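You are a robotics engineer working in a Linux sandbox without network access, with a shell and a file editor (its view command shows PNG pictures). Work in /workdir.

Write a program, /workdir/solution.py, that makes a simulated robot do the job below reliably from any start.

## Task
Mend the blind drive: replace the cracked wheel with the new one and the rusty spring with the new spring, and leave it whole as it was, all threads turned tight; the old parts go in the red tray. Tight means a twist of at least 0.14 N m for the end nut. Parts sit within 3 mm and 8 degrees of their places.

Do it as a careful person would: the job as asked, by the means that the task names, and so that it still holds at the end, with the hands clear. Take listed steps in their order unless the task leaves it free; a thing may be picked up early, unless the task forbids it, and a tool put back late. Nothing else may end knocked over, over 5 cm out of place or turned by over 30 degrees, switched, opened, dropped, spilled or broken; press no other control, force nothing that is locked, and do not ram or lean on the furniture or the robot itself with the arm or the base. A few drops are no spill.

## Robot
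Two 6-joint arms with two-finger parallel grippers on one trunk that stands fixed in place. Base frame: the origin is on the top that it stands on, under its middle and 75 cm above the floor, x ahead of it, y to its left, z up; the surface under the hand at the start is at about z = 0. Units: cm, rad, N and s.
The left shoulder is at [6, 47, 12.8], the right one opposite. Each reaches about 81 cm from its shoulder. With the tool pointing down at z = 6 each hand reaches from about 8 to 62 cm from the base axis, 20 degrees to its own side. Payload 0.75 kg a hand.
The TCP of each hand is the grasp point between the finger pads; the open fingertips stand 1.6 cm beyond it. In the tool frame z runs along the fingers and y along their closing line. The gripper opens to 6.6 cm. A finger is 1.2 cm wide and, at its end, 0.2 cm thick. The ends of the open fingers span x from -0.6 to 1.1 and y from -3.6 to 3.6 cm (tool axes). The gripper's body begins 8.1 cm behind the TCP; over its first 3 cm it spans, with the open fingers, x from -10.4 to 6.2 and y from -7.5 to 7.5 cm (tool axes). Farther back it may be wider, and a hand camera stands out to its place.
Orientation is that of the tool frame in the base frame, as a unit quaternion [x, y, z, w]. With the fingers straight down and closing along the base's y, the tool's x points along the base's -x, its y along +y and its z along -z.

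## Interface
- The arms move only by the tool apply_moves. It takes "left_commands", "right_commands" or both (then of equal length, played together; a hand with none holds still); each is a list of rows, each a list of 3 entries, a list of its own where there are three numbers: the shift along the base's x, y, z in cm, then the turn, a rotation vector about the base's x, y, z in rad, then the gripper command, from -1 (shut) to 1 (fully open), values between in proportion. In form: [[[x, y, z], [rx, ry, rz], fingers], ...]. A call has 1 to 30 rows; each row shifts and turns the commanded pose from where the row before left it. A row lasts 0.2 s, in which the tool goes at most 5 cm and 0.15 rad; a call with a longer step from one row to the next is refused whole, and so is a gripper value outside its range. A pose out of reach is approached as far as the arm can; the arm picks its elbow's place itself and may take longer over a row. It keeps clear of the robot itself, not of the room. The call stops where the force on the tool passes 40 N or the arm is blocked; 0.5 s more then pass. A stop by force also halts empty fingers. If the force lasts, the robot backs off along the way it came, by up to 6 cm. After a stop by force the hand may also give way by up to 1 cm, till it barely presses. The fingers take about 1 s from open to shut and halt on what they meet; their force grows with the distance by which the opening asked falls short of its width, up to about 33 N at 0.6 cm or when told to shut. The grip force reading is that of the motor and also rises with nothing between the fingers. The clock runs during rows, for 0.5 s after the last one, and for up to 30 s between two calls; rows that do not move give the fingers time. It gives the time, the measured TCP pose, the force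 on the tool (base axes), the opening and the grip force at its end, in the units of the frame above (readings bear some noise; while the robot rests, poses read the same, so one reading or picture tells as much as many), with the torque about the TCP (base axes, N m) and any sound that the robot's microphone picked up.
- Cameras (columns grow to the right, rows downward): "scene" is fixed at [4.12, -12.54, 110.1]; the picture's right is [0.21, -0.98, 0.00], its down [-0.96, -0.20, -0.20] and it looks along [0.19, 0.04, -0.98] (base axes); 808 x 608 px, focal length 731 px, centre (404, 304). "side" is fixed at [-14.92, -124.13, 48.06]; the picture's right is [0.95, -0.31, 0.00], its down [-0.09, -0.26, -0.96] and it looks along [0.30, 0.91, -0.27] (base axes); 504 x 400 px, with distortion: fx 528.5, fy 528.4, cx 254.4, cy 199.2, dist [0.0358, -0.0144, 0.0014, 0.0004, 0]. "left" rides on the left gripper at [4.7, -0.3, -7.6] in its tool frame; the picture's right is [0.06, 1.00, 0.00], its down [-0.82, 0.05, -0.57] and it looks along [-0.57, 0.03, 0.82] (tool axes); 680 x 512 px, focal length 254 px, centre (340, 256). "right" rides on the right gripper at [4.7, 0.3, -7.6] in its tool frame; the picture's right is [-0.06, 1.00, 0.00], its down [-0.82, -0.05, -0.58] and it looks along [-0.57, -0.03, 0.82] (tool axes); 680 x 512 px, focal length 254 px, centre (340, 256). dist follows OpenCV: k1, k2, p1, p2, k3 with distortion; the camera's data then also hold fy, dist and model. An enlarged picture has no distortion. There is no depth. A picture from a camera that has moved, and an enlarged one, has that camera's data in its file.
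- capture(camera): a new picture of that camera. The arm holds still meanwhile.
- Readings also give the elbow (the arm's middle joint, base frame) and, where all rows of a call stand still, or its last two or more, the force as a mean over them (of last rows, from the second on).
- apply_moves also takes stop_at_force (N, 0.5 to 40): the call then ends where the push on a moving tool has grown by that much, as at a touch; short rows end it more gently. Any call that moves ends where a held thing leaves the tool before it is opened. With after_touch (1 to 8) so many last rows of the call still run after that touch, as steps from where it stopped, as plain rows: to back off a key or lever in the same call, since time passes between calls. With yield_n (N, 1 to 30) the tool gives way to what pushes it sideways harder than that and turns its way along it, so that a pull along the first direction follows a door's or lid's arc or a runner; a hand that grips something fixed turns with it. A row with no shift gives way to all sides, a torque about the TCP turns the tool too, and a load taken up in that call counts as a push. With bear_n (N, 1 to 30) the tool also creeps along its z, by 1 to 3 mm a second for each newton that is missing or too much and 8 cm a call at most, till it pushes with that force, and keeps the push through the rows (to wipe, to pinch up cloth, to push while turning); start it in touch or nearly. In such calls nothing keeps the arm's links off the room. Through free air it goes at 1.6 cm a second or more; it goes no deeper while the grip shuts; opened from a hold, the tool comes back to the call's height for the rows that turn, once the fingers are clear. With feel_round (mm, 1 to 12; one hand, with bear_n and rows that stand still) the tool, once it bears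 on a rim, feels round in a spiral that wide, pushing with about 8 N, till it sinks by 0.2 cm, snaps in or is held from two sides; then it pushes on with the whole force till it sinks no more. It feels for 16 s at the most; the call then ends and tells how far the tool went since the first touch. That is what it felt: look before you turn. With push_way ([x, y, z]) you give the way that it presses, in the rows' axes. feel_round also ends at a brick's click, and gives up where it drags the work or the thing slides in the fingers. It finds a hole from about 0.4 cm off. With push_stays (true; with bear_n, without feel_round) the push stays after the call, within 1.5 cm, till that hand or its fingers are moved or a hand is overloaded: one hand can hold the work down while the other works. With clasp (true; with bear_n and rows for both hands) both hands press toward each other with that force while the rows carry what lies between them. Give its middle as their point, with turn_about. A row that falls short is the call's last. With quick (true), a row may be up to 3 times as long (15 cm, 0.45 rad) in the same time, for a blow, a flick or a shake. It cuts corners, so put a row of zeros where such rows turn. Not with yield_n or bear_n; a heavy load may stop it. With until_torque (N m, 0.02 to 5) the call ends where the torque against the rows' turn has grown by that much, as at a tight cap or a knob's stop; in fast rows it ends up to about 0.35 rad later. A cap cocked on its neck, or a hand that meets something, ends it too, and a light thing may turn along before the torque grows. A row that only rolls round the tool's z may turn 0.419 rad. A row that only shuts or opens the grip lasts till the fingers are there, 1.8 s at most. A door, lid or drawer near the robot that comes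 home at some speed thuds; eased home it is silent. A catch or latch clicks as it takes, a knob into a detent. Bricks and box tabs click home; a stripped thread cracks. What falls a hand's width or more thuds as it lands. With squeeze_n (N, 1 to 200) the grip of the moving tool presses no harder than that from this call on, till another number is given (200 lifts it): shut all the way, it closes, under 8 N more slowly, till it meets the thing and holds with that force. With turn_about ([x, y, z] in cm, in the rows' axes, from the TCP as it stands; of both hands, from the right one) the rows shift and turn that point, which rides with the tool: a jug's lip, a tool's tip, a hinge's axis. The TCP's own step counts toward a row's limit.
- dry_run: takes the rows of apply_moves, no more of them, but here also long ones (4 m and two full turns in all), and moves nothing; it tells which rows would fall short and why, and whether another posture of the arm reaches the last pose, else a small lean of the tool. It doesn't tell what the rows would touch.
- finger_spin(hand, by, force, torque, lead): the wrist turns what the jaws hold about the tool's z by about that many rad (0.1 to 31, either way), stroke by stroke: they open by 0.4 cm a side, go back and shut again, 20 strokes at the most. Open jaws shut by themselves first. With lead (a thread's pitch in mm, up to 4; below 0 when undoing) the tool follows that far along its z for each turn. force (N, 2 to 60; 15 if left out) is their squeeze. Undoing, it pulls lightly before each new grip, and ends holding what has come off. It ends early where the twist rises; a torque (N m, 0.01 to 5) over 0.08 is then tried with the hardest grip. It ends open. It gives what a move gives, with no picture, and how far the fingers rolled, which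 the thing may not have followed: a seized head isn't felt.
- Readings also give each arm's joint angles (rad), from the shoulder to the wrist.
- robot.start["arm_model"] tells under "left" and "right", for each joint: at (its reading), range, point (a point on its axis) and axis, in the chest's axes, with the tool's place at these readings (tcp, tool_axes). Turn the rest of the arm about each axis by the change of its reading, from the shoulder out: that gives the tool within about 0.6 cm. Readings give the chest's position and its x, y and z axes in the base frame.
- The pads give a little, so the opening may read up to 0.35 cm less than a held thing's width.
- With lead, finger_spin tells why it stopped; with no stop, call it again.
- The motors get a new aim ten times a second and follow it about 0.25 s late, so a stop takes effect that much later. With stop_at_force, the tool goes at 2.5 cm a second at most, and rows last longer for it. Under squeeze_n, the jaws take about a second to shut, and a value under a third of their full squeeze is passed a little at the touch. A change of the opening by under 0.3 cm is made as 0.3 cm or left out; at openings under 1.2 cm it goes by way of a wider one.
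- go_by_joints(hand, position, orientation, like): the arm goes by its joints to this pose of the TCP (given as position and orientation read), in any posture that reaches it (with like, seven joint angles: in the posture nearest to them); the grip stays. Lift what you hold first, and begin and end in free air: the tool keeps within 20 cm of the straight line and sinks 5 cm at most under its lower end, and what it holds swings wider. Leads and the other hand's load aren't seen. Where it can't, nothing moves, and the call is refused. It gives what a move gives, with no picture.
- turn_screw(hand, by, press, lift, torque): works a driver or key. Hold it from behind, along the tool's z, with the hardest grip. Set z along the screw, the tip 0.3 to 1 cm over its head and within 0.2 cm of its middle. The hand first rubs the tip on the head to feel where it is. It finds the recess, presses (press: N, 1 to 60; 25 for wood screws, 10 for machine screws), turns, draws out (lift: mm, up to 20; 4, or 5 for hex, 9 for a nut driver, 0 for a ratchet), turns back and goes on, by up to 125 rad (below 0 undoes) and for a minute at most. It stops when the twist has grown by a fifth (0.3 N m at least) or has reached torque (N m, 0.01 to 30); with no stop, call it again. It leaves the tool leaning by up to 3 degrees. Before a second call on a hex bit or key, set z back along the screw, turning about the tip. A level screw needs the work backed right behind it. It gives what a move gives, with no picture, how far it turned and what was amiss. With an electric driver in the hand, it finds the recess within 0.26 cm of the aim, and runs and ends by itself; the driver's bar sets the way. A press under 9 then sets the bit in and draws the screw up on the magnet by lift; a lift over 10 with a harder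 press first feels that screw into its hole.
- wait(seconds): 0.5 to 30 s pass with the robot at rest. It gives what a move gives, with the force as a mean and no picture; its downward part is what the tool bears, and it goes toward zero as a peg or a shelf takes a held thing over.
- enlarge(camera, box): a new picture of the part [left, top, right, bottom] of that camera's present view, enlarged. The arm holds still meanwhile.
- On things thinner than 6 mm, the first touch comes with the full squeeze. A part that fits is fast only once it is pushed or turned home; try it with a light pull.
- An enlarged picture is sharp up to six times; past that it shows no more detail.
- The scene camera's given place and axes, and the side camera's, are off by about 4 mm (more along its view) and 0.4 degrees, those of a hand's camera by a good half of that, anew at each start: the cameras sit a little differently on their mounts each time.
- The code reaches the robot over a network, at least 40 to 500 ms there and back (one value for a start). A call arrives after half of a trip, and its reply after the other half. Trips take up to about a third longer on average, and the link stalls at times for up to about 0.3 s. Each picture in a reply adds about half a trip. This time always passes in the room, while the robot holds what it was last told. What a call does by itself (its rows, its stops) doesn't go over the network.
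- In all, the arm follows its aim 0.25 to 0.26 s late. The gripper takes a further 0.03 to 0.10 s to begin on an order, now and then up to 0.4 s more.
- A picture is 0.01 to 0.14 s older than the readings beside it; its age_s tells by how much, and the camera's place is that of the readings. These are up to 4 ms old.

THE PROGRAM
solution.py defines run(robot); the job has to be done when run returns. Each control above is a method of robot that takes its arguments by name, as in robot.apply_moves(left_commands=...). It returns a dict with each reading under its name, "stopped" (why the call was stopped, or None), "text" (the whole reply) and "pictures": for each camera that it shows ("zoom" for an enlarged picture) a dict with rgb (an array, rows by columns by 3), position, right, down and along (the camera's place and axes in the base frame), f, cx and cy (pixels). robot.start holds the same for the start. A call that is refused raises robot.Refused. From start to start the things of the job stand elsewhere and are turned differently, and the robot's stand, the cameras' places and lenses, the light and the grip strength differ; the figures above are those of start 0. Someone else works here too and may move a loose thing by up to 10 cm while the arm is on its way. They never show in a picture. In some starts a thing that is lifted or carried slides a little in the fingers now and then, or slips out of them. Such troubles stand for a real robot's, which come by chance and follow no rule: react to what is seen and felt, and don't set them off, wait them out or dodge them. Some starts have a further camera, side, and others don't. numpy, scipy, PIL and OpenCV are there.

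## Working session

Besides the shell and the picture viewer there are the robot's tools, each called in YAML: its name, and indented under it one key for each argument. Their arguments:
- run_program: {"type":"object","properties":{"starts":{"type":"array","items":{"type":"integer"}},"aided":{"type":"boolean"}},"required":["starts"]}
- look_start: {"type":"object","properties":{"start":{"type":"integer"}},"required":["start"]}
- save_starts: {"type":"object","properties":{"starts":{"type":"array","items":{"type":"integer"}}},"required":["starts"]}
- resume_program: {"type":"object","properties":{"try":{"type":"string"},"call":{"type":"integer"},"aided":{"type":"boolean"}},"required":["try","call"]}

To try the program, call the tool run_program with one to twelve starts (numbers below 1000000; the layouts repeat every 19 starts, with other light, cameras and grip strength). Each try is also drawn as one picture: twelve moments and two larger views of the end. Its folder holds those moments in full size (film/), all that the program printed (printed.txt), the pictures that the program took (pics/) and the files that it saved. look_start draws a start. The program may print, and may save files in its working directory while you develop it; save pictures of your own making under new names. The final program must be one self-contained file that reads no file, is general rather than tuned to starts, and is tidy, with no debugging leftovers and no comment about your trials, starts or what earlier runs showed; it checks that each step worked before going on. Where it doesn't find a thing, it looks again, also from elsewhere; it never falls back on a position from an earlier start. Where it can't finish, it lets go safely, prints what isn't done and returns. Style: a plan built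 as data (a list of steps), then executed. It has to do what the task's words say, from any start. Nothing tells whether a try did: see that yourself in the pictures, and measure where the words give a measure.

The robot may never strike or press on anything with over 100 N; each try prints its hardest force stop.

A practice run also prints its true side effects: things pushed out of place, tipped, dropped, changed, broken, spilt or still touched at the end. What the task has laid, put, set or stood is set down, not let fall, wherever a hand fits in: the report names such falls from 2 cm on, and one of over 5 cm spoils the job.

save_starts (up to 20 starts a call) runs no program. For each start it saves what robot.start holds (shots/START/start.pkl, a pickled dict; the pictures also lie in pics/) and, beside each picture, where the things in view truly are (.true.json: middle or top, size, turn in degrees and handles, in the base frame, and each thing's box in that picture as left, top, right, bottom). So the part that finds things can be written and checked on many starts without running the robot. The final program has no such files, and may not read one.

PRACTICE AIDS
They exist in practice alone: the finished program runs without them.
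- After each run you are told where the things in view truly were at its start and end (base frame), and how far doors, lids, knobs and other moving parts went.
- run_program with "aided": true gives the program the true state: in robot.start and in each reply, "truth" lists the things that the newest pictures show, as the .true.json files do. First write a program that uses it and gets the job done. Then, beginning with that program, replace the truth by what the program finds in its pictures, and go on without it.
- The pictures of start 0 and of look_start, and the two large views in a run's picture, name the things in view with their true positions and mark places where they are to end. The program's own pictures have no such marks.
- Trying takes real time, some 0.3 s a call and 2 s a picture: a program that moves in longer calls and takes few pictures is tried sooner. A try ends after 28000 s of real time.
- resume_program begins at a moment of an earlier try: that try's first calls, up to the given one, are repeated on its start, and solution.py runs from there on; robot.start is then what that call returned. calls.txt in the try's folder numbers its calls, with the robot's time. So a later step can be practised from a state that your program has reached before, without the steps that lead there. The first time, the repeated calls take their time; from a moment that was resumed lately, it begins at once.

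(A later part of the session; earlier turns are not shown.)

```bash
cd /workdir && n=$(grep -n "STOP stopped in row 3 (left hand): the force" runs/033_start7617/trace.txt | head -1 | cut -d: -f1); sed -n "$((n-45)),$((n+75))p" runs/033_start7617/trace.txt | sed -E 's/truth.*\| (nut [^|]*).*/truth \1/' | cut -c1-190
```

```text
[539] l fingers (0,) 2.65
[540] l move [26.62  8.6  16.5 ] touch miss [ 0.5 -0.2  0.7  0.1  0.1  0.1] F [-0. -1. -2.] open 2.64
[540] ===== end nut hand -> pin
[541]       truth nut [26.7, 8.2, 14.9] y-125 t179 
[541]    spot [14.  28.   0.6]
[541]    hand_for [15.03 28.88  2.89] z [-0.53 -0.43 -0.73] lean 0.75 to part 0.75 clear 3.7 spare 1.5
[542] l move [15.03 28.88  7.39]  miss [ 1.2  1.1  0.6  0.1 -0.5 -0.4] F [ 1. -0.  1.] open 2.65
[543] l move [15.03 28.88  3.89]  miss [ 1.  -0.8  0.9  0.1 -0.2 -0.1] F [ 1. -0.  2.] open 2.65
[544] l move [15.03 28.88  2.99] touch miss [ 0.9 -0.5 -0.1  0.2 -0.   0.1] F [-0. -1.  0.] open 2.65
[545] l move [15.03 28.88  2.69] touch miss [ 1.  -0.1  0.3  0.2  0.1  0. ] F [ 1. -2.  1.] open 2.65
[546] l move [15.03 28.88  2.39] touch miss [-0.   0.2  0.4  0.2  0.1  0. ] F [-0. -1.  1.] open 2.65
[547] l move [15.03 28.88  2.09] touch miss [ 0.1 -0.1  0.9  0.1  0.2  0. ] F [-0.  0.  4.] open 2.64
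[548] l move [15.03 28.88  1.79] touch miss [ 0.5 -0.2  2.  -0.   0.1  0.1] F [1. 0. 4.] open 2.52
[549] l move [15.03 28.88  1.49] touch miss [-0.7 -1.1  3.4 -0.4  0.2  0.4] F [1. 0. 8.] open 2.45
[551] l fingers (4.016,) 4.05
[552] l move [15.02 28.75  5.32]  miss [ 1.3 -0.8  2.2 -0.5 -0.7 -0.3] F [ 0.  1. -2.] open 4.05
[552]    hand_for [14.   27.85  1.96] z [-0. -0. -1.] lean 0.00 to part 2.29 clear 8.6 spare 2.2
[553] l move [14.   27.85  8.96]  miss [-3.   1.5 -1.2  0.8  0.6  0.3] F [ 2. -0.  2.] open 6.6
[554]       truth nut [13.8, 27.2, 0.7] y169 t180 
[554]    lies end nut (array([14.25, 27.58,  1.34]), 'axis', array([-0.2 , -0.22, -0.96]), 'tilt 163')
[554]    hand_for [14.19 27.46  2.25] z [ 0.07  0.13 -0.99] lean 0.15 to part 2.70 clear 8.1 spare 0.3
[555] l move [14.19 27.46  7.  ]  miss [ 0.7 -0.3 -0.9 -0.1  0.2  0. ] F [-0.  3.  0.] open 6.6
[556]       truth nut [13.8, 27.2, 0.7] y169 t180 
[556]    lies end nut (array([14.17, 27.61,  1.28]), 'axis', array([-0.09, -0.05, -0.99]), 'tilt 174')
[556]    hand_for [14.33 27.    1.96] z [-0.17  0.66 -0.73] lean 0.75 to part 2.36 clear 2.1 spare 2.6
[558] l move [14.33 27.    7.  ]  miss [-0.6 -1.1 -0.5 -0.8  2.1 -1.8] F [ 0. -0.  2.] open 6.6
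[559]       truth nut [13.8, 27.2, 0.7] y169 t180 
[559]    lies end nut (array([14.1 , 27.47,  0.57]), 'axis', array([-0.01,  0.03, -1.  ]), 'tilt 178')
[559] ===== end nut table -> pin
[559]    hand_for [14.58 27.87  1.25] z [-0.53 -0.43 -0.73] lean 0.75 to part 2.38 clear 2.4 spare 2.1
[562] l move [14.58 27.87  8.25]  miss [-3.6  1.1  0.4  0.2 -0.2 -0.1] F [-0.  1.  2.] open 6.6
[563]       truth nut [13.8, 27.2, 0.7] y169 t180 
[563]    lies end nut (array([13.77, 27.46,  0.33]), 'axis', array([-0.02, -0.03, -1.  ]), 'tilt 178')
[563]    hand_for [14.05 26.89  1.01] z [-0.31  0.61 -0.73] lean 0.75 to part 2.38 clear 2.1 spare 3.1
[566] l move [14.05 26.89  7.  ]  miss [-0.8 -1.9  1.6 -2.9  5.9 -6.9] F [ 0. -2.  2.] open 6.6
[567]       truth nut [13.8, 27.2, 0.7] y169 t180 
[567]    lies end nut (array([14.17, 27.2 ,  0.75]), 'axis', array([-0.01, -0.01, -1.  ]), 'tilt 179')
[567]    hand_for [14.58 27.67  1.43] z [-0.45 -0.51 -0.73] lean 0.75 to part 2.40 clear 2.5 spare 1.2
[570] l move [14.58 27.67  7.  ]  miss [-2.   0.9  1.3  0.5  0.1 -0.5] F [ 1. -0.  2.] open 6.6
[571]       truth nut [13.8, 27.2, 0.7] y169 t180 
[571]    lies end nut (array([13.72, 27.47,  0.3 ]), 'axis', array([-0.02, -0.02, -1.  ]), 'tilt 178')
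[571]    hand_for [13.99 26.89  0.98] z [-0.29  0.62 -0.73] lean 0.75 to part 2.38 clear 2.1 spare 3.1
[575] l move [13.99 26.89  4.09]  miss [-2.5 -2.8 -3.7 -2.6  6.1 -6.6] F [ 0. -1.  2.] open 4.2
[576] l move [13.99 26.89  1.88]  miss [-2.  -1.2  1.4 -2.9  5.8 -6.5] F [ 0. -2.  8.] open 4.18
[577] l move [13.99 26.89  1.28]  miss [-1.9 -1.3  7.  -2.8  5.3 -6. ] F [-2. -5. 24.] open 4.13
[578]    STOP stopped in row 3 (left hand): the force on the tool passed its limit at 41 N (the readings are from after the stop); the commanded pose is now the measured one
[578] l move [13.99 26.89  0.98]  miss [-2.  -1.3 10.1 -2.7  5.4 -6. ] F [ 0. -2.  5.] open 4.17
[578] ===== recover
[579] l fingers (np.float64(5.37),) 5.34
[581] l move [13.4  26.62 16.5 ] touch miss [  2.7  -3.2 -10.7  -0.3   1.   -1.2] F [ 0.  0. -3.] open 5.37
[581] ===== end nut table -> pin
[581]    hand_for [13.99 26.89  0.98] z [-0.29  0.62 -0.73] lean 0.75 to part 2.38 clear 2.1 spare 3.1
[582] l move [13.99 26.89  7.98]  miss [  5.1   0.4 -11.3  -2.    5.3  -6.6] F [-1. -0.  2.] open 6.56
[583]       truth nut [13.7, 27.2, 0.7] y171 t180 
[583]    lies end nut (array([14.  , 27.53,  0.55]), 'axis', array([-0.02,  0.02, -1.  ]), 'tilt 178')
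[583]    hand_for [14.41 28.01  1.23] z [-0.44 -0.52 -0.73] lean 0.75 to part 2.39 clear 2.3 spare 0.7
[586] l move [14.41 28.01  7.  ]  miss [-1.1  2.6  1.7 -0.1 -0.4  0. ] F [1. 0. 2.] open 6.56
[587]       truth nut [13.7, 27.2, 0.7] y171 t180 
[587]    lies end nut (array([13.64, 27.49,  0.29]), 'axis', array([-0.02, -0.02, -1.  ]), 'tilt 178')
[587]    hand_for [13.93 26.93  0.97] z [-0.31  0.61 -0.73] lean 0.75 to part 2.38 clear 2.1 spare 3.1
[590] l move [13.93 26.93  7.  ]  miss [-0.6 -1.1 -0.6 -3.   6.  -7.6] F [ 0. -1.  2.] open 6.56
[591]       truth nut [13.7, 27.2, 0.7] y171 t180 
[591]    lies end nut (array([13.99, 27.55,  0.53]), 'axis', array([-0.02,  0.02, -1.  ]), 'tilt 178')
[591]    hand_for [14.43 28.    1.21] z [-0.48 -0.48 -0.73] lean 0.75 to part 2.39 clear 2.3 spare 1.5
[595] l move [14.43 28.    4.32]  miss [ 0.7 -0.6  1.2  0.  -0.2  0.2] F [ 1. -0.  2.] open 4.06
[596] l move [14.43 28.    2.11]  miss [ 1.8  1.3 -0.1  0.1  0.   0. ] F [ 0. -0.  2.] open 4.06
[597] l move [14.43 28.    1.51]  miss [ 0.4  0.3  1.5  0.1  0.  -0.2] F [ 2.  6. 11.] open 4.01
[598] l move [14.43 28.    1.21]  miss [ 1.4 -0.5  4.3 -0.8  0.2  0.1] F [ 4. 12. 29.] open 4.17
[599]    STOP stopped in row 2 (left hand): the force on the tool passed its limit at 42 N (the readings are from after the stop); the commanded pose is now the measured one
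[599] l move [14.43 28.    1.21]  miss [ 1.1 -0.3  4.3 -0.7  0.3  0.1] F [-0.  0.  3.] open 4.08
[599] ===== recover
[600] l fingers (np.float64(5.28),) 5.29
[602] l move [14.57 27.96 16.5 ] touch miss [ 0.7 -3.  -5.2 -0.3 -0.6 -0.2] F [ 0.  0. -2.] open 5.29
[602] ===== end nut table -> pin
[602]    hand_for [14.43 28.    1.21] z [-0.48 -0.48 -0.73] lean 0.75 to part 2.39 clear 2.3 spare 1.5
[603] l move [14.43 28.    8.21]  miss [ 1.7 -2.  -6.9  0.1 -0.2 -0. ] F [ 0. -0.  2.] open 6.58
[604]       truth nut [13.7, 27.2, 0.7] y171 t180 
[604]    lies end nut (array([13.67, 27.51,  0.35]), 'axis', array([-0.02, -0.02, -1.  ]), 'tilt 178')
[604]    hand_for [14.16 27.91  1.03] z [-0.53 -0.43 -0.73] lean 0.75 to part 2.42 clear 2.1 spare 1.8
[605] l move [14.16 27.91  7.  ]  miss [-1.1 -0.1 -1.3 -0.3 -0.6 -1. ] F [-2.  2. -0.] open 6.58
[606]       truth nut [13.7, 27.2, 0.7] y171 t180 
[606]    lies end nut (array([13.64, 27.49,  0.32]), 'axis', array([-0.01, -0.03, -1.  ]), 'tilt 178')
[606]    hand_for [13.88 26.9   1.  ] z [-0.26  0.63 -0.73] lean 0.75 to part 2.37 clear 2.1 spare 3.1
[609] l move [13.88 26.9   7.  ]  miss [-1.2  0.1 -0.8 -2.3  5.2 -6.1] F [ 1. -1.  2.] open 6.58
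[610]       truth nut [13.7, 27.2, 0.7] y171 t180 
[610]    lies end nut (array([14.09, 27.25,  0.78]), 'axis', array([-0.  , -0.01, -1.  ]), 'tilt 180')
[610]    hand_for [14.51 27.74  1.46] z [-0.44 -0.52 -0.73] lean 0.75 to part 2.40 clear 2.6 spare 1.0
[614] l move [14.51 27.74  4.57]  miss [-0.  -0.8  1.4 -0.4 -0.5 -0.1] F [ 0. -0.  2.] open 4.18
[615] l move [14.51 27.74  2.36]  miss [ 0.6 -0.  -1.  -0.  -0.1  0.1] F [ 1. -0.  2.] open 4.18
[616] l move [14.51 27.74  1.76]  miss [-0.8 -0.3 -0.  -0.2  0.1  0.1] F [1. 0. 2.] open 4.18
[617] l move [14.51 27.74  1.46]  miss [-0.9 -0.   1.7 -0.5  0.1 -0.4] F [-3.  8. 14.] open 4.08
[618] l move [14.51 27.74  1.46]  miss [-0.8 -0.1  1.7 -0.4  0.2 -0.4] F [-4. 10. 14.] open 4.06
[619] l move [14.51 27.74  1.46]  miss [-0.9 -0.1  1.7 -0.3  0.4  0. ] F [-1.  8. 19.] open 4.06
[620] l move [14.51 27.74  1.46]  miss [-0.8 -0.3  1.6 -0.2  0.1 -0.1] F [-4. 11. 25.] open 4.05
[621] l fingers (0,) 2.81
[622] l move [14.66 27.47  5.61]  miss [ 2.5  0.6 -1.6  0.1 -1.  -0.1] F [-0.  1. -2.] open 2.79
[622] ===== end nut hand -> pin
[623]       truth nut [14.5, 26.7, 4.6] y172 t179 
[623]    spot [28.8 22.4  0.6]
[623]    hand_for [29.58 22.28  2.47] z [-0.67  0.1  -0.73] lean 0.75 to part 0.75 clear 0.7 spare 1.6
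[625] l move [29.58 22.28  6.97]  miss [-0.8 -3.3 -7.8 -0.1  0.2  0.1] F [-0. -1.  2.] open 2.79
[626] l move [29.58 22.28  3.47]  miss [-0.4 -0.7  0.2 -0.1  0.1 -0. ] F [-0. -1.  0.] open 2.79
[627] l move [29.58 22.28  2.57] touch miss [-0.4 -0.5  1.6 -0.3  0.2  0.1] F [ 4. -3.  9.] open 2.79
[628] l move [29.58 22.28  2.27] touch miss [-0.6 -0.4  4.5 -0.4  0.2  0.3] F [ 2. -0. 11.] open 2.79
[630] l fingers (4.016,) 4.0
[631] l move [29.47 22.24  6.18]  miss [-1.2 -0.7  2.1 -0.2  0.3  0.2] F [-1. -0. -2.] open 4.0
[631]    hand_for [28.17 22.42  2.96] z [ 0.56 -0.08 -0.83] lean 0.60 to part 1.04 clear 1.2 spare 1.8
[632] l move [28.17 22.42  9.96]  miss [-5.8 -0.  -2.2 -0.4  0.7 -0.5] F [0. 0. 1.] open 6.6
[633]       truth nut [28.4, 22.1, 2.0] y-97 t90 
[633]    lies end nut (array([28.52, 22.1 ,  1.92]), 'axis', array([-0.99,  0.15, -0.01]), 'tilt 90')
[633]    hand_for [28.   22.18  2.69] z [ 0.56 -0.09 -0.83] lean 0.60 to part 0.98 clear 0.9 spare 1.6
[634] l move [28.   22.18  7.  ]  miss [ 0.1 -2.8 -0.3 -0.4 -0.2 -0.3] F [-0.  0.  2.] open 6.6
[635]       truth nut [28.4, 22.1, 2.0] y-97 t90 
[635]    lies end nut (array([28.59, 22.05,  1.78]), 'axis', array([-0.98,  0.21,  0.08]), 'tilt 86')
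[635]    hand_for [28.07 22.16  2.55] z [ 0.55 -0.12 -0.83] lean 0.60 to part 0.90 clear 1.0 spare 0.7
[636] l move [28.07 22.16  7.  ]  miss [ 0.6 -1.1  2.9 -0.7 -0.3  0. ] F [ 1. -3. -1.] open 6.6
[637]       truth nut [28.4, 22.1, 2.0] y-97 t90 
[637]    lies end nut (array([28.49, 22.08,  1.89]), 'axis', array([-0.98,  0.17,  0.01]), 'tilt 90')
[637] ===== end nut table -> pin
[637]    hand_for [27.97 22.17  2.65] z [ 0.56 -0.1  -0.83] lean 0.60 to part 0.96 clear 0.9 spare 1.3
[638] l move [27.97 22.17  9.65]  miss [-0.3  1.9  0.2  0.4 -0.1  0.2] F [ 0. -1. -2.] open 6.6
```

run_program:
  starts: [11405,11408,11409,11414]

```text
start 11405: the program ran to its end; ended at 817 s after 524 calls; force stops 0; side effects: none; picture: runs/034_start11405/film.png
truly, at the start (base frame, cm): blind bracket block middle [27.6, -4.0, 5.8], turned -94.0 degrees; chain guard middle [27.6, -4.0, 3.9], turned -94.0 degrees; new wheel middle [23.9, 21.1, 1.9], turned 177.0 degrees; new spring middle [30.3, 19.0, 1.5], turned -7.0 degrees; tube adapter middle [27.6, -4.0, 6.5], turned -94.0 degrees; brass collar middle [27.6, -4.0, 8.7], turned -94.0 degrees; end nut middle [27.6, -4.0, 10.0], turned -94.0 degrees; cracked wheel middle [27.6, -4.0, 4.7], turned -94.0 degrees; red tray top [22.3, -30.8, 1.0], turned -89.0 degrees; green work board middle [29.0, -2.7, 0.3], turned -89.0 degrees; blind drive leaflet middle [56.4, -2.7, 13.3], turned -91.0 degrees; red tray middle [22.3, -30.8, 1.7], turned -89.0 degrees; square bowl middle [54.7, -42.5, 2.2], turned -65.0 degrees
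truly, at the end (base frame, cm): blind bracket block middle [27.7, -3.9, 5.8], turned -95.0 degrees; chain guard middle [27.7, -3.9, 3.9], turned -95.0 degrees; new wheel middle [27.7, -3.9, 4.7], turned 143.0 degrees; new spring middle [27.7, -4.0, 6.9], turned -56.0 degrees; tube adapter middle [27.7, -3.9, 6.5], turned -82.0 degrees; brass collar middle [27.7, -3.9, 8.8], turned -97.0 degrees; end nut middle [27.7, -3.9, 10.0], turned -150.0 degrees; cracked wheel middle [22.6, -33.1, 2.3], turned -120.0 degrees; rusty spring middle [22.5, -27.7, 1.9], turned -74.0 degrees; red tray top [22.4, -30.7, 1.0], turned -89.0 degrees; square bowl middle [49.7, 49.0, 17.1], turned -78.0 degrees; red tray middle [22.4, -30.7, 1.7], turned -89.0 degrees; square bowl middle [49.2, 62.0, 17.2], turned -96.0 degrees; wire rack middle [54.8, 56.2, 8.6], turned -90.0 degrees; square bowl middle [54.7, -42.5, 2.2], turned -65.0 degrees; red towel middle [1.6, 69.0, 2.1], its own corners [[4.6, 74.1, 0.1], [6.0, 62.7, 0.1], [1.4, 65.2, 3.7], [-1.1, 79.6, 0.1]], 27% lying open
tube adapter: it is not where it was
The blind drive is mended.

start 11408: the program ran to its end; ended at 766 s after 501 calls; force stops 0; side effects: none; picture: runs/034_start11408/film.png
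truly, at the start (base frame, cm): blind bracket block middle [28.1, 5.5, 5.8], turned -66.0 degrees; chain guard middle [28.1, 5.5, 3.9], turned -66.0 degrees; new wheel middle [23.0, 31.0, 1.9], turned -165.0 degrees; new spring middle [36.9, 26.3, 1.5], turned 28.0 degrees; tube adapter middle [28.1, 5.5, 6.5], turned -66.0 degrees; brass collar middle [28.1, 5.5, 8.7], turned -66.0 degrees; end nut middle [28.1, 5.5, 10.0], turned -66.0 degrees; cracked wheel middle [28.1, 5.5, 4.7], turned -66.0 degrees; red tray top [27.2, -20.1, 1.0], turned -88.0 degrees; green work board middle [33.1, 8.2, 0.3], turned -88.0 degrees; red tray middle [27.2, -20.1, 1.7], turned -88.0 degrees; blind drive leaflet middle [61.6, 15.1, 13.3], turned -88.0 degrees
truly, at the end (base frame, cm): blind bracket block middle [28.0, 5.7, 5.8], turned -66.0 degrees; chain guard middle [27.9, 5.7, 3.9], turned -66.0 degrees; new wheel middle [27.9, 5.7, 4.7], turned 174.0 degrees; new spring middle [27.9, 5.7, 6.9], turned -9.0 degrees; tube adapter middle [27.9, 5.7, 6.5], turned -72.0 degrees; brass collar middle [27.9, 5.7, 8.8], turned -81.0 degrees; end nut middle [28.0, 5.7, 10.0], turned -145.0 degrees; cracked wheel middle [27.3, -22.1, 2.3], turned -75.0 degrees; rusty spring middle [27.3, -16.4, 1.9], turned -75.0 degrees; red tray top [27.3, -19.9, 1.0], turned -88.0 degrees; red tray middle [27.3, -19.9, 1.7], turned -88.0 degrees; square bowl middle [57.1, -40.5, 2.2], turned -84.0 degrees; green work board middle [33.1, 8.2, 0.3], turned -88.0 degrees; wire rack middle [57.5, 73.2, 8.6], turned -96.0 degrees
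The blind drive is mended.

start 11409: the program ran to its end; ended at 1048 s after 519 calls; force stops 0; side effects: bd plug on the floor; picture: runs/034_start11409/film.png
truly, at the start (base frame, cm): blind bracket block middle [37.2, 5.3, 5.8], turned -60.0 degrees; chain guard middle [37.2, 5.3, 3.9], turned -60.0 degrees; new wheel middle [17.5, 24.9, 1.8], turned 18.0 degrees; new spring middle [34.1, 25.9, 1.5], turned -161.0 degrees; tube adapter middle [37.2, 5.3, 6.5], turned -60.0 degrees; brass collar middle [37.2, 5.3, 8.8], turned -60.0 degrees; end nut middle [37.2, 5.3, 10.0], turned -60.0 degrees; cracked wheel middle [37.2, 5.3, 4.7], turned -60.0 degrees; red tray top [25.3, -21.9, 1.0], turned -91.0 degrees; green work board middle [32.8, 5.9, 0.3], turned -91.0 degrees; red tray middle [25.3, -21.9, 1.7], turned -91.0 degrees; blind drive leaflet middle [60.5, 5.3, 13.3], turned -92.0 degrees; square bowl middle [58.9, -37.7, 2.2], turned -108.0 degrees
truly, at the end (base frame, cm): blind bracket block middle [37.3, 5.3, 5.8], turned -60.0 degrees; chain guard middle [37.3, 5.3, 3.9], turned -60.0 degrees; new wheel middle [17.5, 24.9, 1.8], turned 18.0 degrees; new spring middle [34.1, 25.9, 1.5], turned -161.0 degrees; tube adapter middle [46.2, -109.8, -73.2], turned -138.0 degrees; brass collar middle [23.9, 19.9, 1.1], turned -63.0 degrees; end nut middle [27.3, 14.7, 1.3], turned -120.0 degrees; cracked wheel middle [37.3, 5.3, 4.7], turned -60.0 degrees; rusty spring middle [37.3, 5.3, 6.9], turned -60.0 degrees; red tray top [25.3, -21.9, 1.0], turned -91.0 degrees; square bowl middle [46.7, 59.8, 17.1], turned -95.0 degrees; red tray middle [25.3, -21.9, 1.7], turned -91.0 degrees; wire rack middle [53.7, 65.2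, 8.6], turned -107.0 degrees; square bowl middle [58.9, -37.7, 2.2], turned -108.0 degrees; red towel middle [6.6, 74.0, 2.1], its own corners [[9.6, 79.1, 0.1], [11.0, 67.7, 0.1], [6.4, 70.2, 3.7], [3.9, 84.6, 0.1]], 27% lying open; green work board middle [32.8, 5.9, 0.3], turned -91.0 degrees
tube adapter: the left arm was stopped: stopped in row 11 (left hand): the held thing left the tool; the commanded pose is now the measured one
tube adapter: it is not where it was
tube adapter: it is not where it was
tube adapter: the tube adapter is nowhere to be seen
tube adapter: the tube adapter is nowhere to be seen
tube adapter: it is not where it was
tube adapter: it is not where it was
tube adapter: the tube adapter is nowhere to be seen
tube adapter: the tube adapter is nowhere to be seen
tube adapter: it is not where it was
tube adapter: it is not where it was
tube adapter: the tube adapter is nowhere to be seen
gave up on the tube adapter. Not done: lay the tube adapter aside; put the rusty spring in the tray; put the cracked wheel in the tray; fit the new wheel; fit the new spring; put the tube adapter back; put the brass collar back; put the end nut back; turn the end nut tight.

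start 11414: the program ran to its end; ended at 829 s after 543 calls; force stops 0; side effects: none; picture: runs/034_start11414/film.png
truly, at the start (base frame, cm): blind bracket block middle [29.3, 0.4, 5.8], turned -49.0 degrees; chain guard middle [29.3, 0.4, 3.9], turned -49.0 degrees; new wheel middle [15.0, 20.9, 1.9], turned 161.0 degrees; new spring middle [35.9, 17.6, 1.5], turned -128.0 degrees; tube adapter middle [29.3, 0.4, 6.5], turned -49.0 degrees; brass collar middle [29.3, 0.4, 8.7], turned -49.0 degrees; end nut middle [29.3, 0.4, 10.0], turned -49.0 degrees; cracked wheel middle [29.3, 0.4, 4.7], turned -49.0 degrees; red tray top [23.0, -27.5, 1.0], turned -87.0 degrees; red tray middle [23.0, -27.5, 1.7], turned -87.0 degrees; green work board middle [28.6, 0.8, 0.3], turned -87.0 degrees; blind drive leaflet middle [56.8, 0.0, 13.3], turned -90.0 degrees; square bowl middle [45.3, 50.2, 17.1], turned -78.0 degrees
truly, at the end (base frame, cm): blind bracket block middle [29.0, 0.7, 5.8], turned -49.0 degrees; chain guard middle [29.0, 0.8, 3.9], turned -49.0 degrees; new wheel middle [29.0, 0.7, 4.7], turned 171.0 degrees; new spring middle [29.0, 0.7, 6.9], turned -177.0 degrees; tube adapter middle [29.0, 0.7, 6.5], turned -48.0 degrees; brass collar middle [29.0, 0.7, 8.8], turned -48.0 degrees; end nut middle [29.0, 0.7, 10.0], turned -122.0 degrees; cracked wheel middle [23.7, -29.5, 2.3], turned -117.0 degrees; rusty spring middle [23.1, -24.1, 1.9], turned -132.0 degrees; red tray top [23.0, -27.4, 1.0], turned -87.0 degrees; square bowl middle [45.3, 50.2, 17.1], turned -78.0 degrees; red tray middle [23.0, -27.4, 1.7], turned -87.0 degrees; wire rack middle [50.4, 57.5, 8.6], turned -90.0 degrees; square bowl middle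 [51.2, -49.9, 2.2], turned -126.0 degrees
cracked wheel: the chain guard comes up with it
The blind drive is mended.
```

```bash
cd /workdir && cmp solution.py old/solution_032.py && cmp solution.py runs/034_start11409/solution.py && echo same && grep -nE "open\(|pickle|import os|truth|/workdir" solution.py; awk 'length>120' solution.py | wc -l; ls runs/034_start11409/pics/*.png | xargs -n1 basename | head -45 | tr '\n' ' '; echo; sed -n '135,175p' runs/034_start11409/calls.txt | cut -c1-140
```

```text
same
0
000_left.png 000_right.png 000_scene.png 000_side.png 006_scene.png 007_scene.png 008_zoom.png 009_zoom.png 010_zoom.png 011_zoom.png 014_left.png 015_zoom.png 019_zoom.png 034_zoom.png 043_zoom.png 055_zoom.png 067_zoom.png 080_zoom.png 092_zoom.png 104_zoom.png 105_scene.png 118_zoom.png 120_zoom.png 132_zoom.png 133_scene.png 144_zoom.png 146_zoom.png 159_zoom.png 160_scene.png 166_zoom.png 167_zoom.png 168_zoom.png 170_zoom.png 171_zoom.png 173_zoom.png 175_zoom.png 177_zoom.png 180_zoom.png 182_zoom.png 185_zoom.png 187_zoom.png 190_zoom.png 192_zoom.png 194_zoom.png 196_scene.png 
135 250.2 s apply_moves
136 251.2 s go_by_joints
137 254.4 s apply_moves
138 254.8 s enlarge
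139 255.8 s enlarge
140 256.4 s enlarge
141 257.3 s enlarge
142 258.2 s enlarge
143 260.5 s apply_moves
144 260.8 s enlarge
145 264.5 s apply_moves
146 264.9 s enlarge
147 267.6 s apply_moves
148 267.9 s enlarge
149 270.6 s apply_moves
150 270.9 s enlarge
151 274.7 s apply_moves
152 275.1 s enlarge
153 278.7 s apply_moves
154 280.5 s apply_moves
155 280.8 s enlarge
156 284.5 s apply_moves
157 284.9 s enlarge
158 287.6 s apply_moves
159 288.0 s enlarge
160 290.8 s apply_moves
161 291.1 s enlarge
162 294.9 s apply_moves
163 295.2 s enlarge
164 298.9 s apply_moves
165 299.2 s capture
166 299.7 s enlarge
167 305.0 s enlarge
168 310.7 s enlarge
169 314.9 s enlarge
170 324.4 s apply_moves
171 324.7 s enlarge
172 326.5 s apply_moves
173 328.5 s apply_moves
174 333.9 s apply_moves
175 334.3 s enlargexargs: basename: terminated by signal 13
```

View /workdir/runs/034_start11409/film.png

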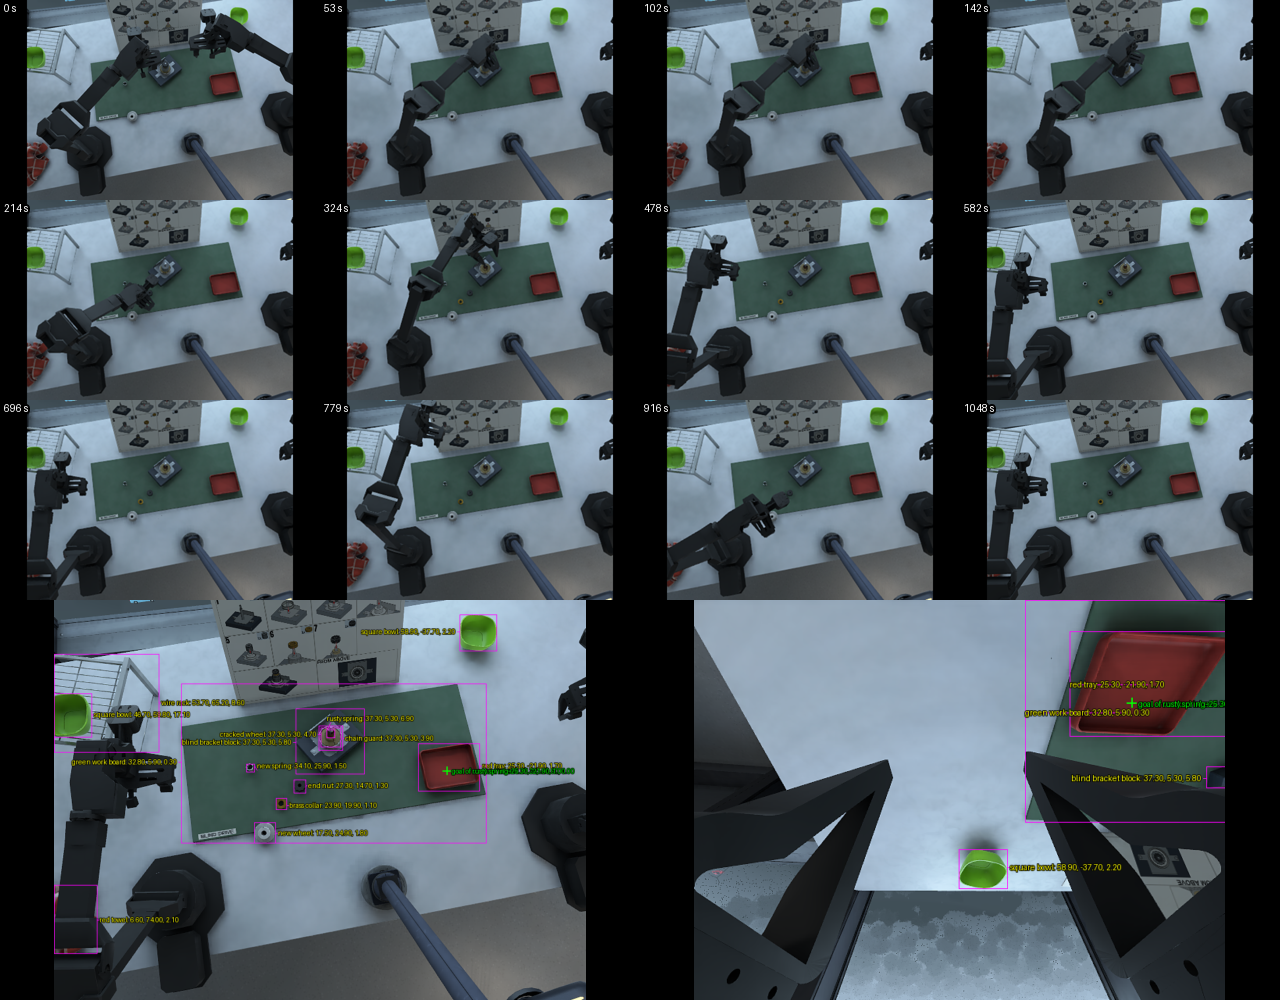

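View /workdir/runs/034_start11414/film.png

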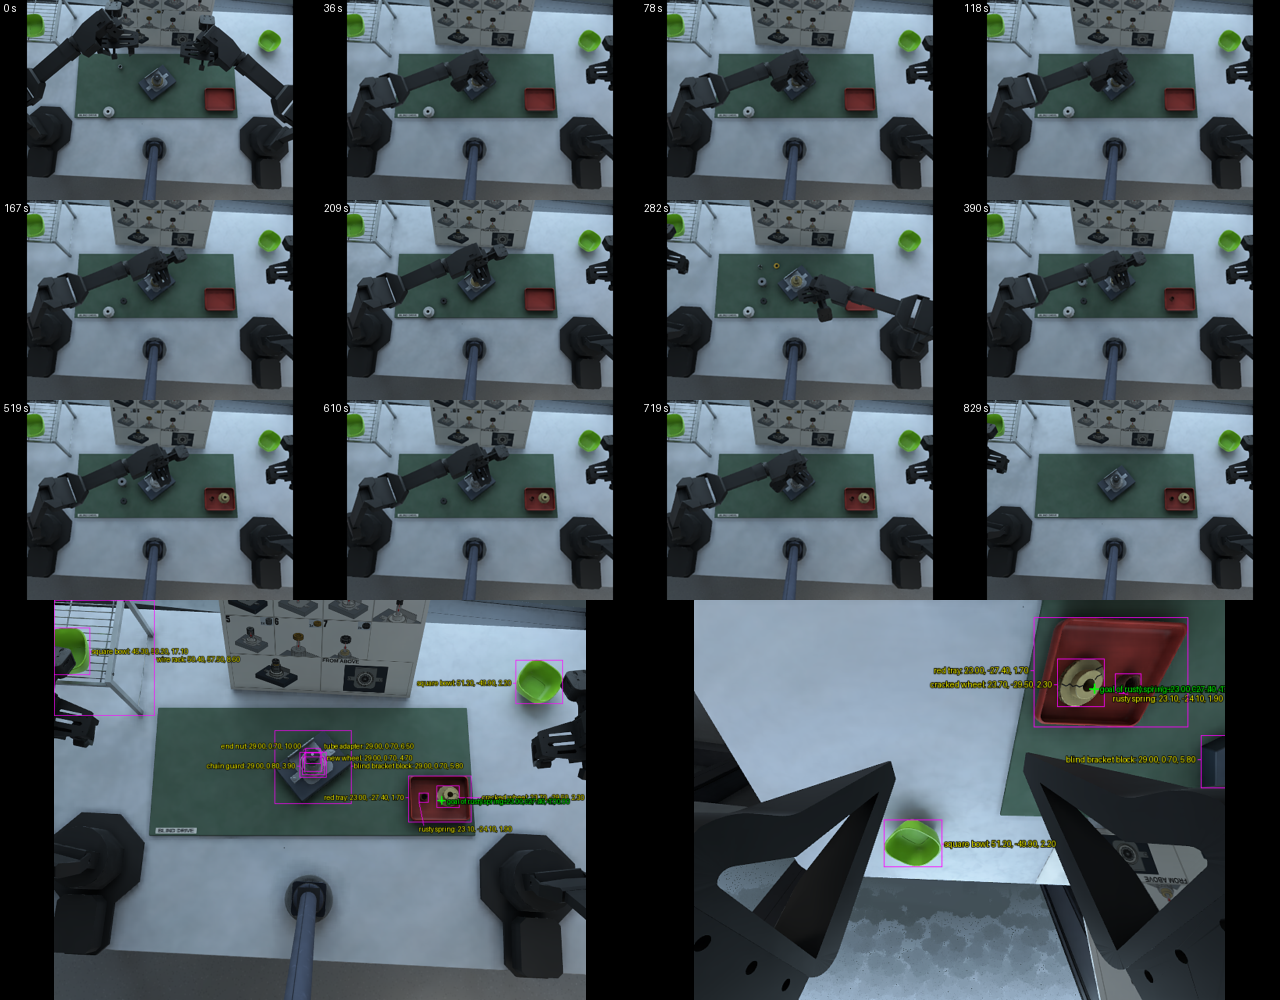

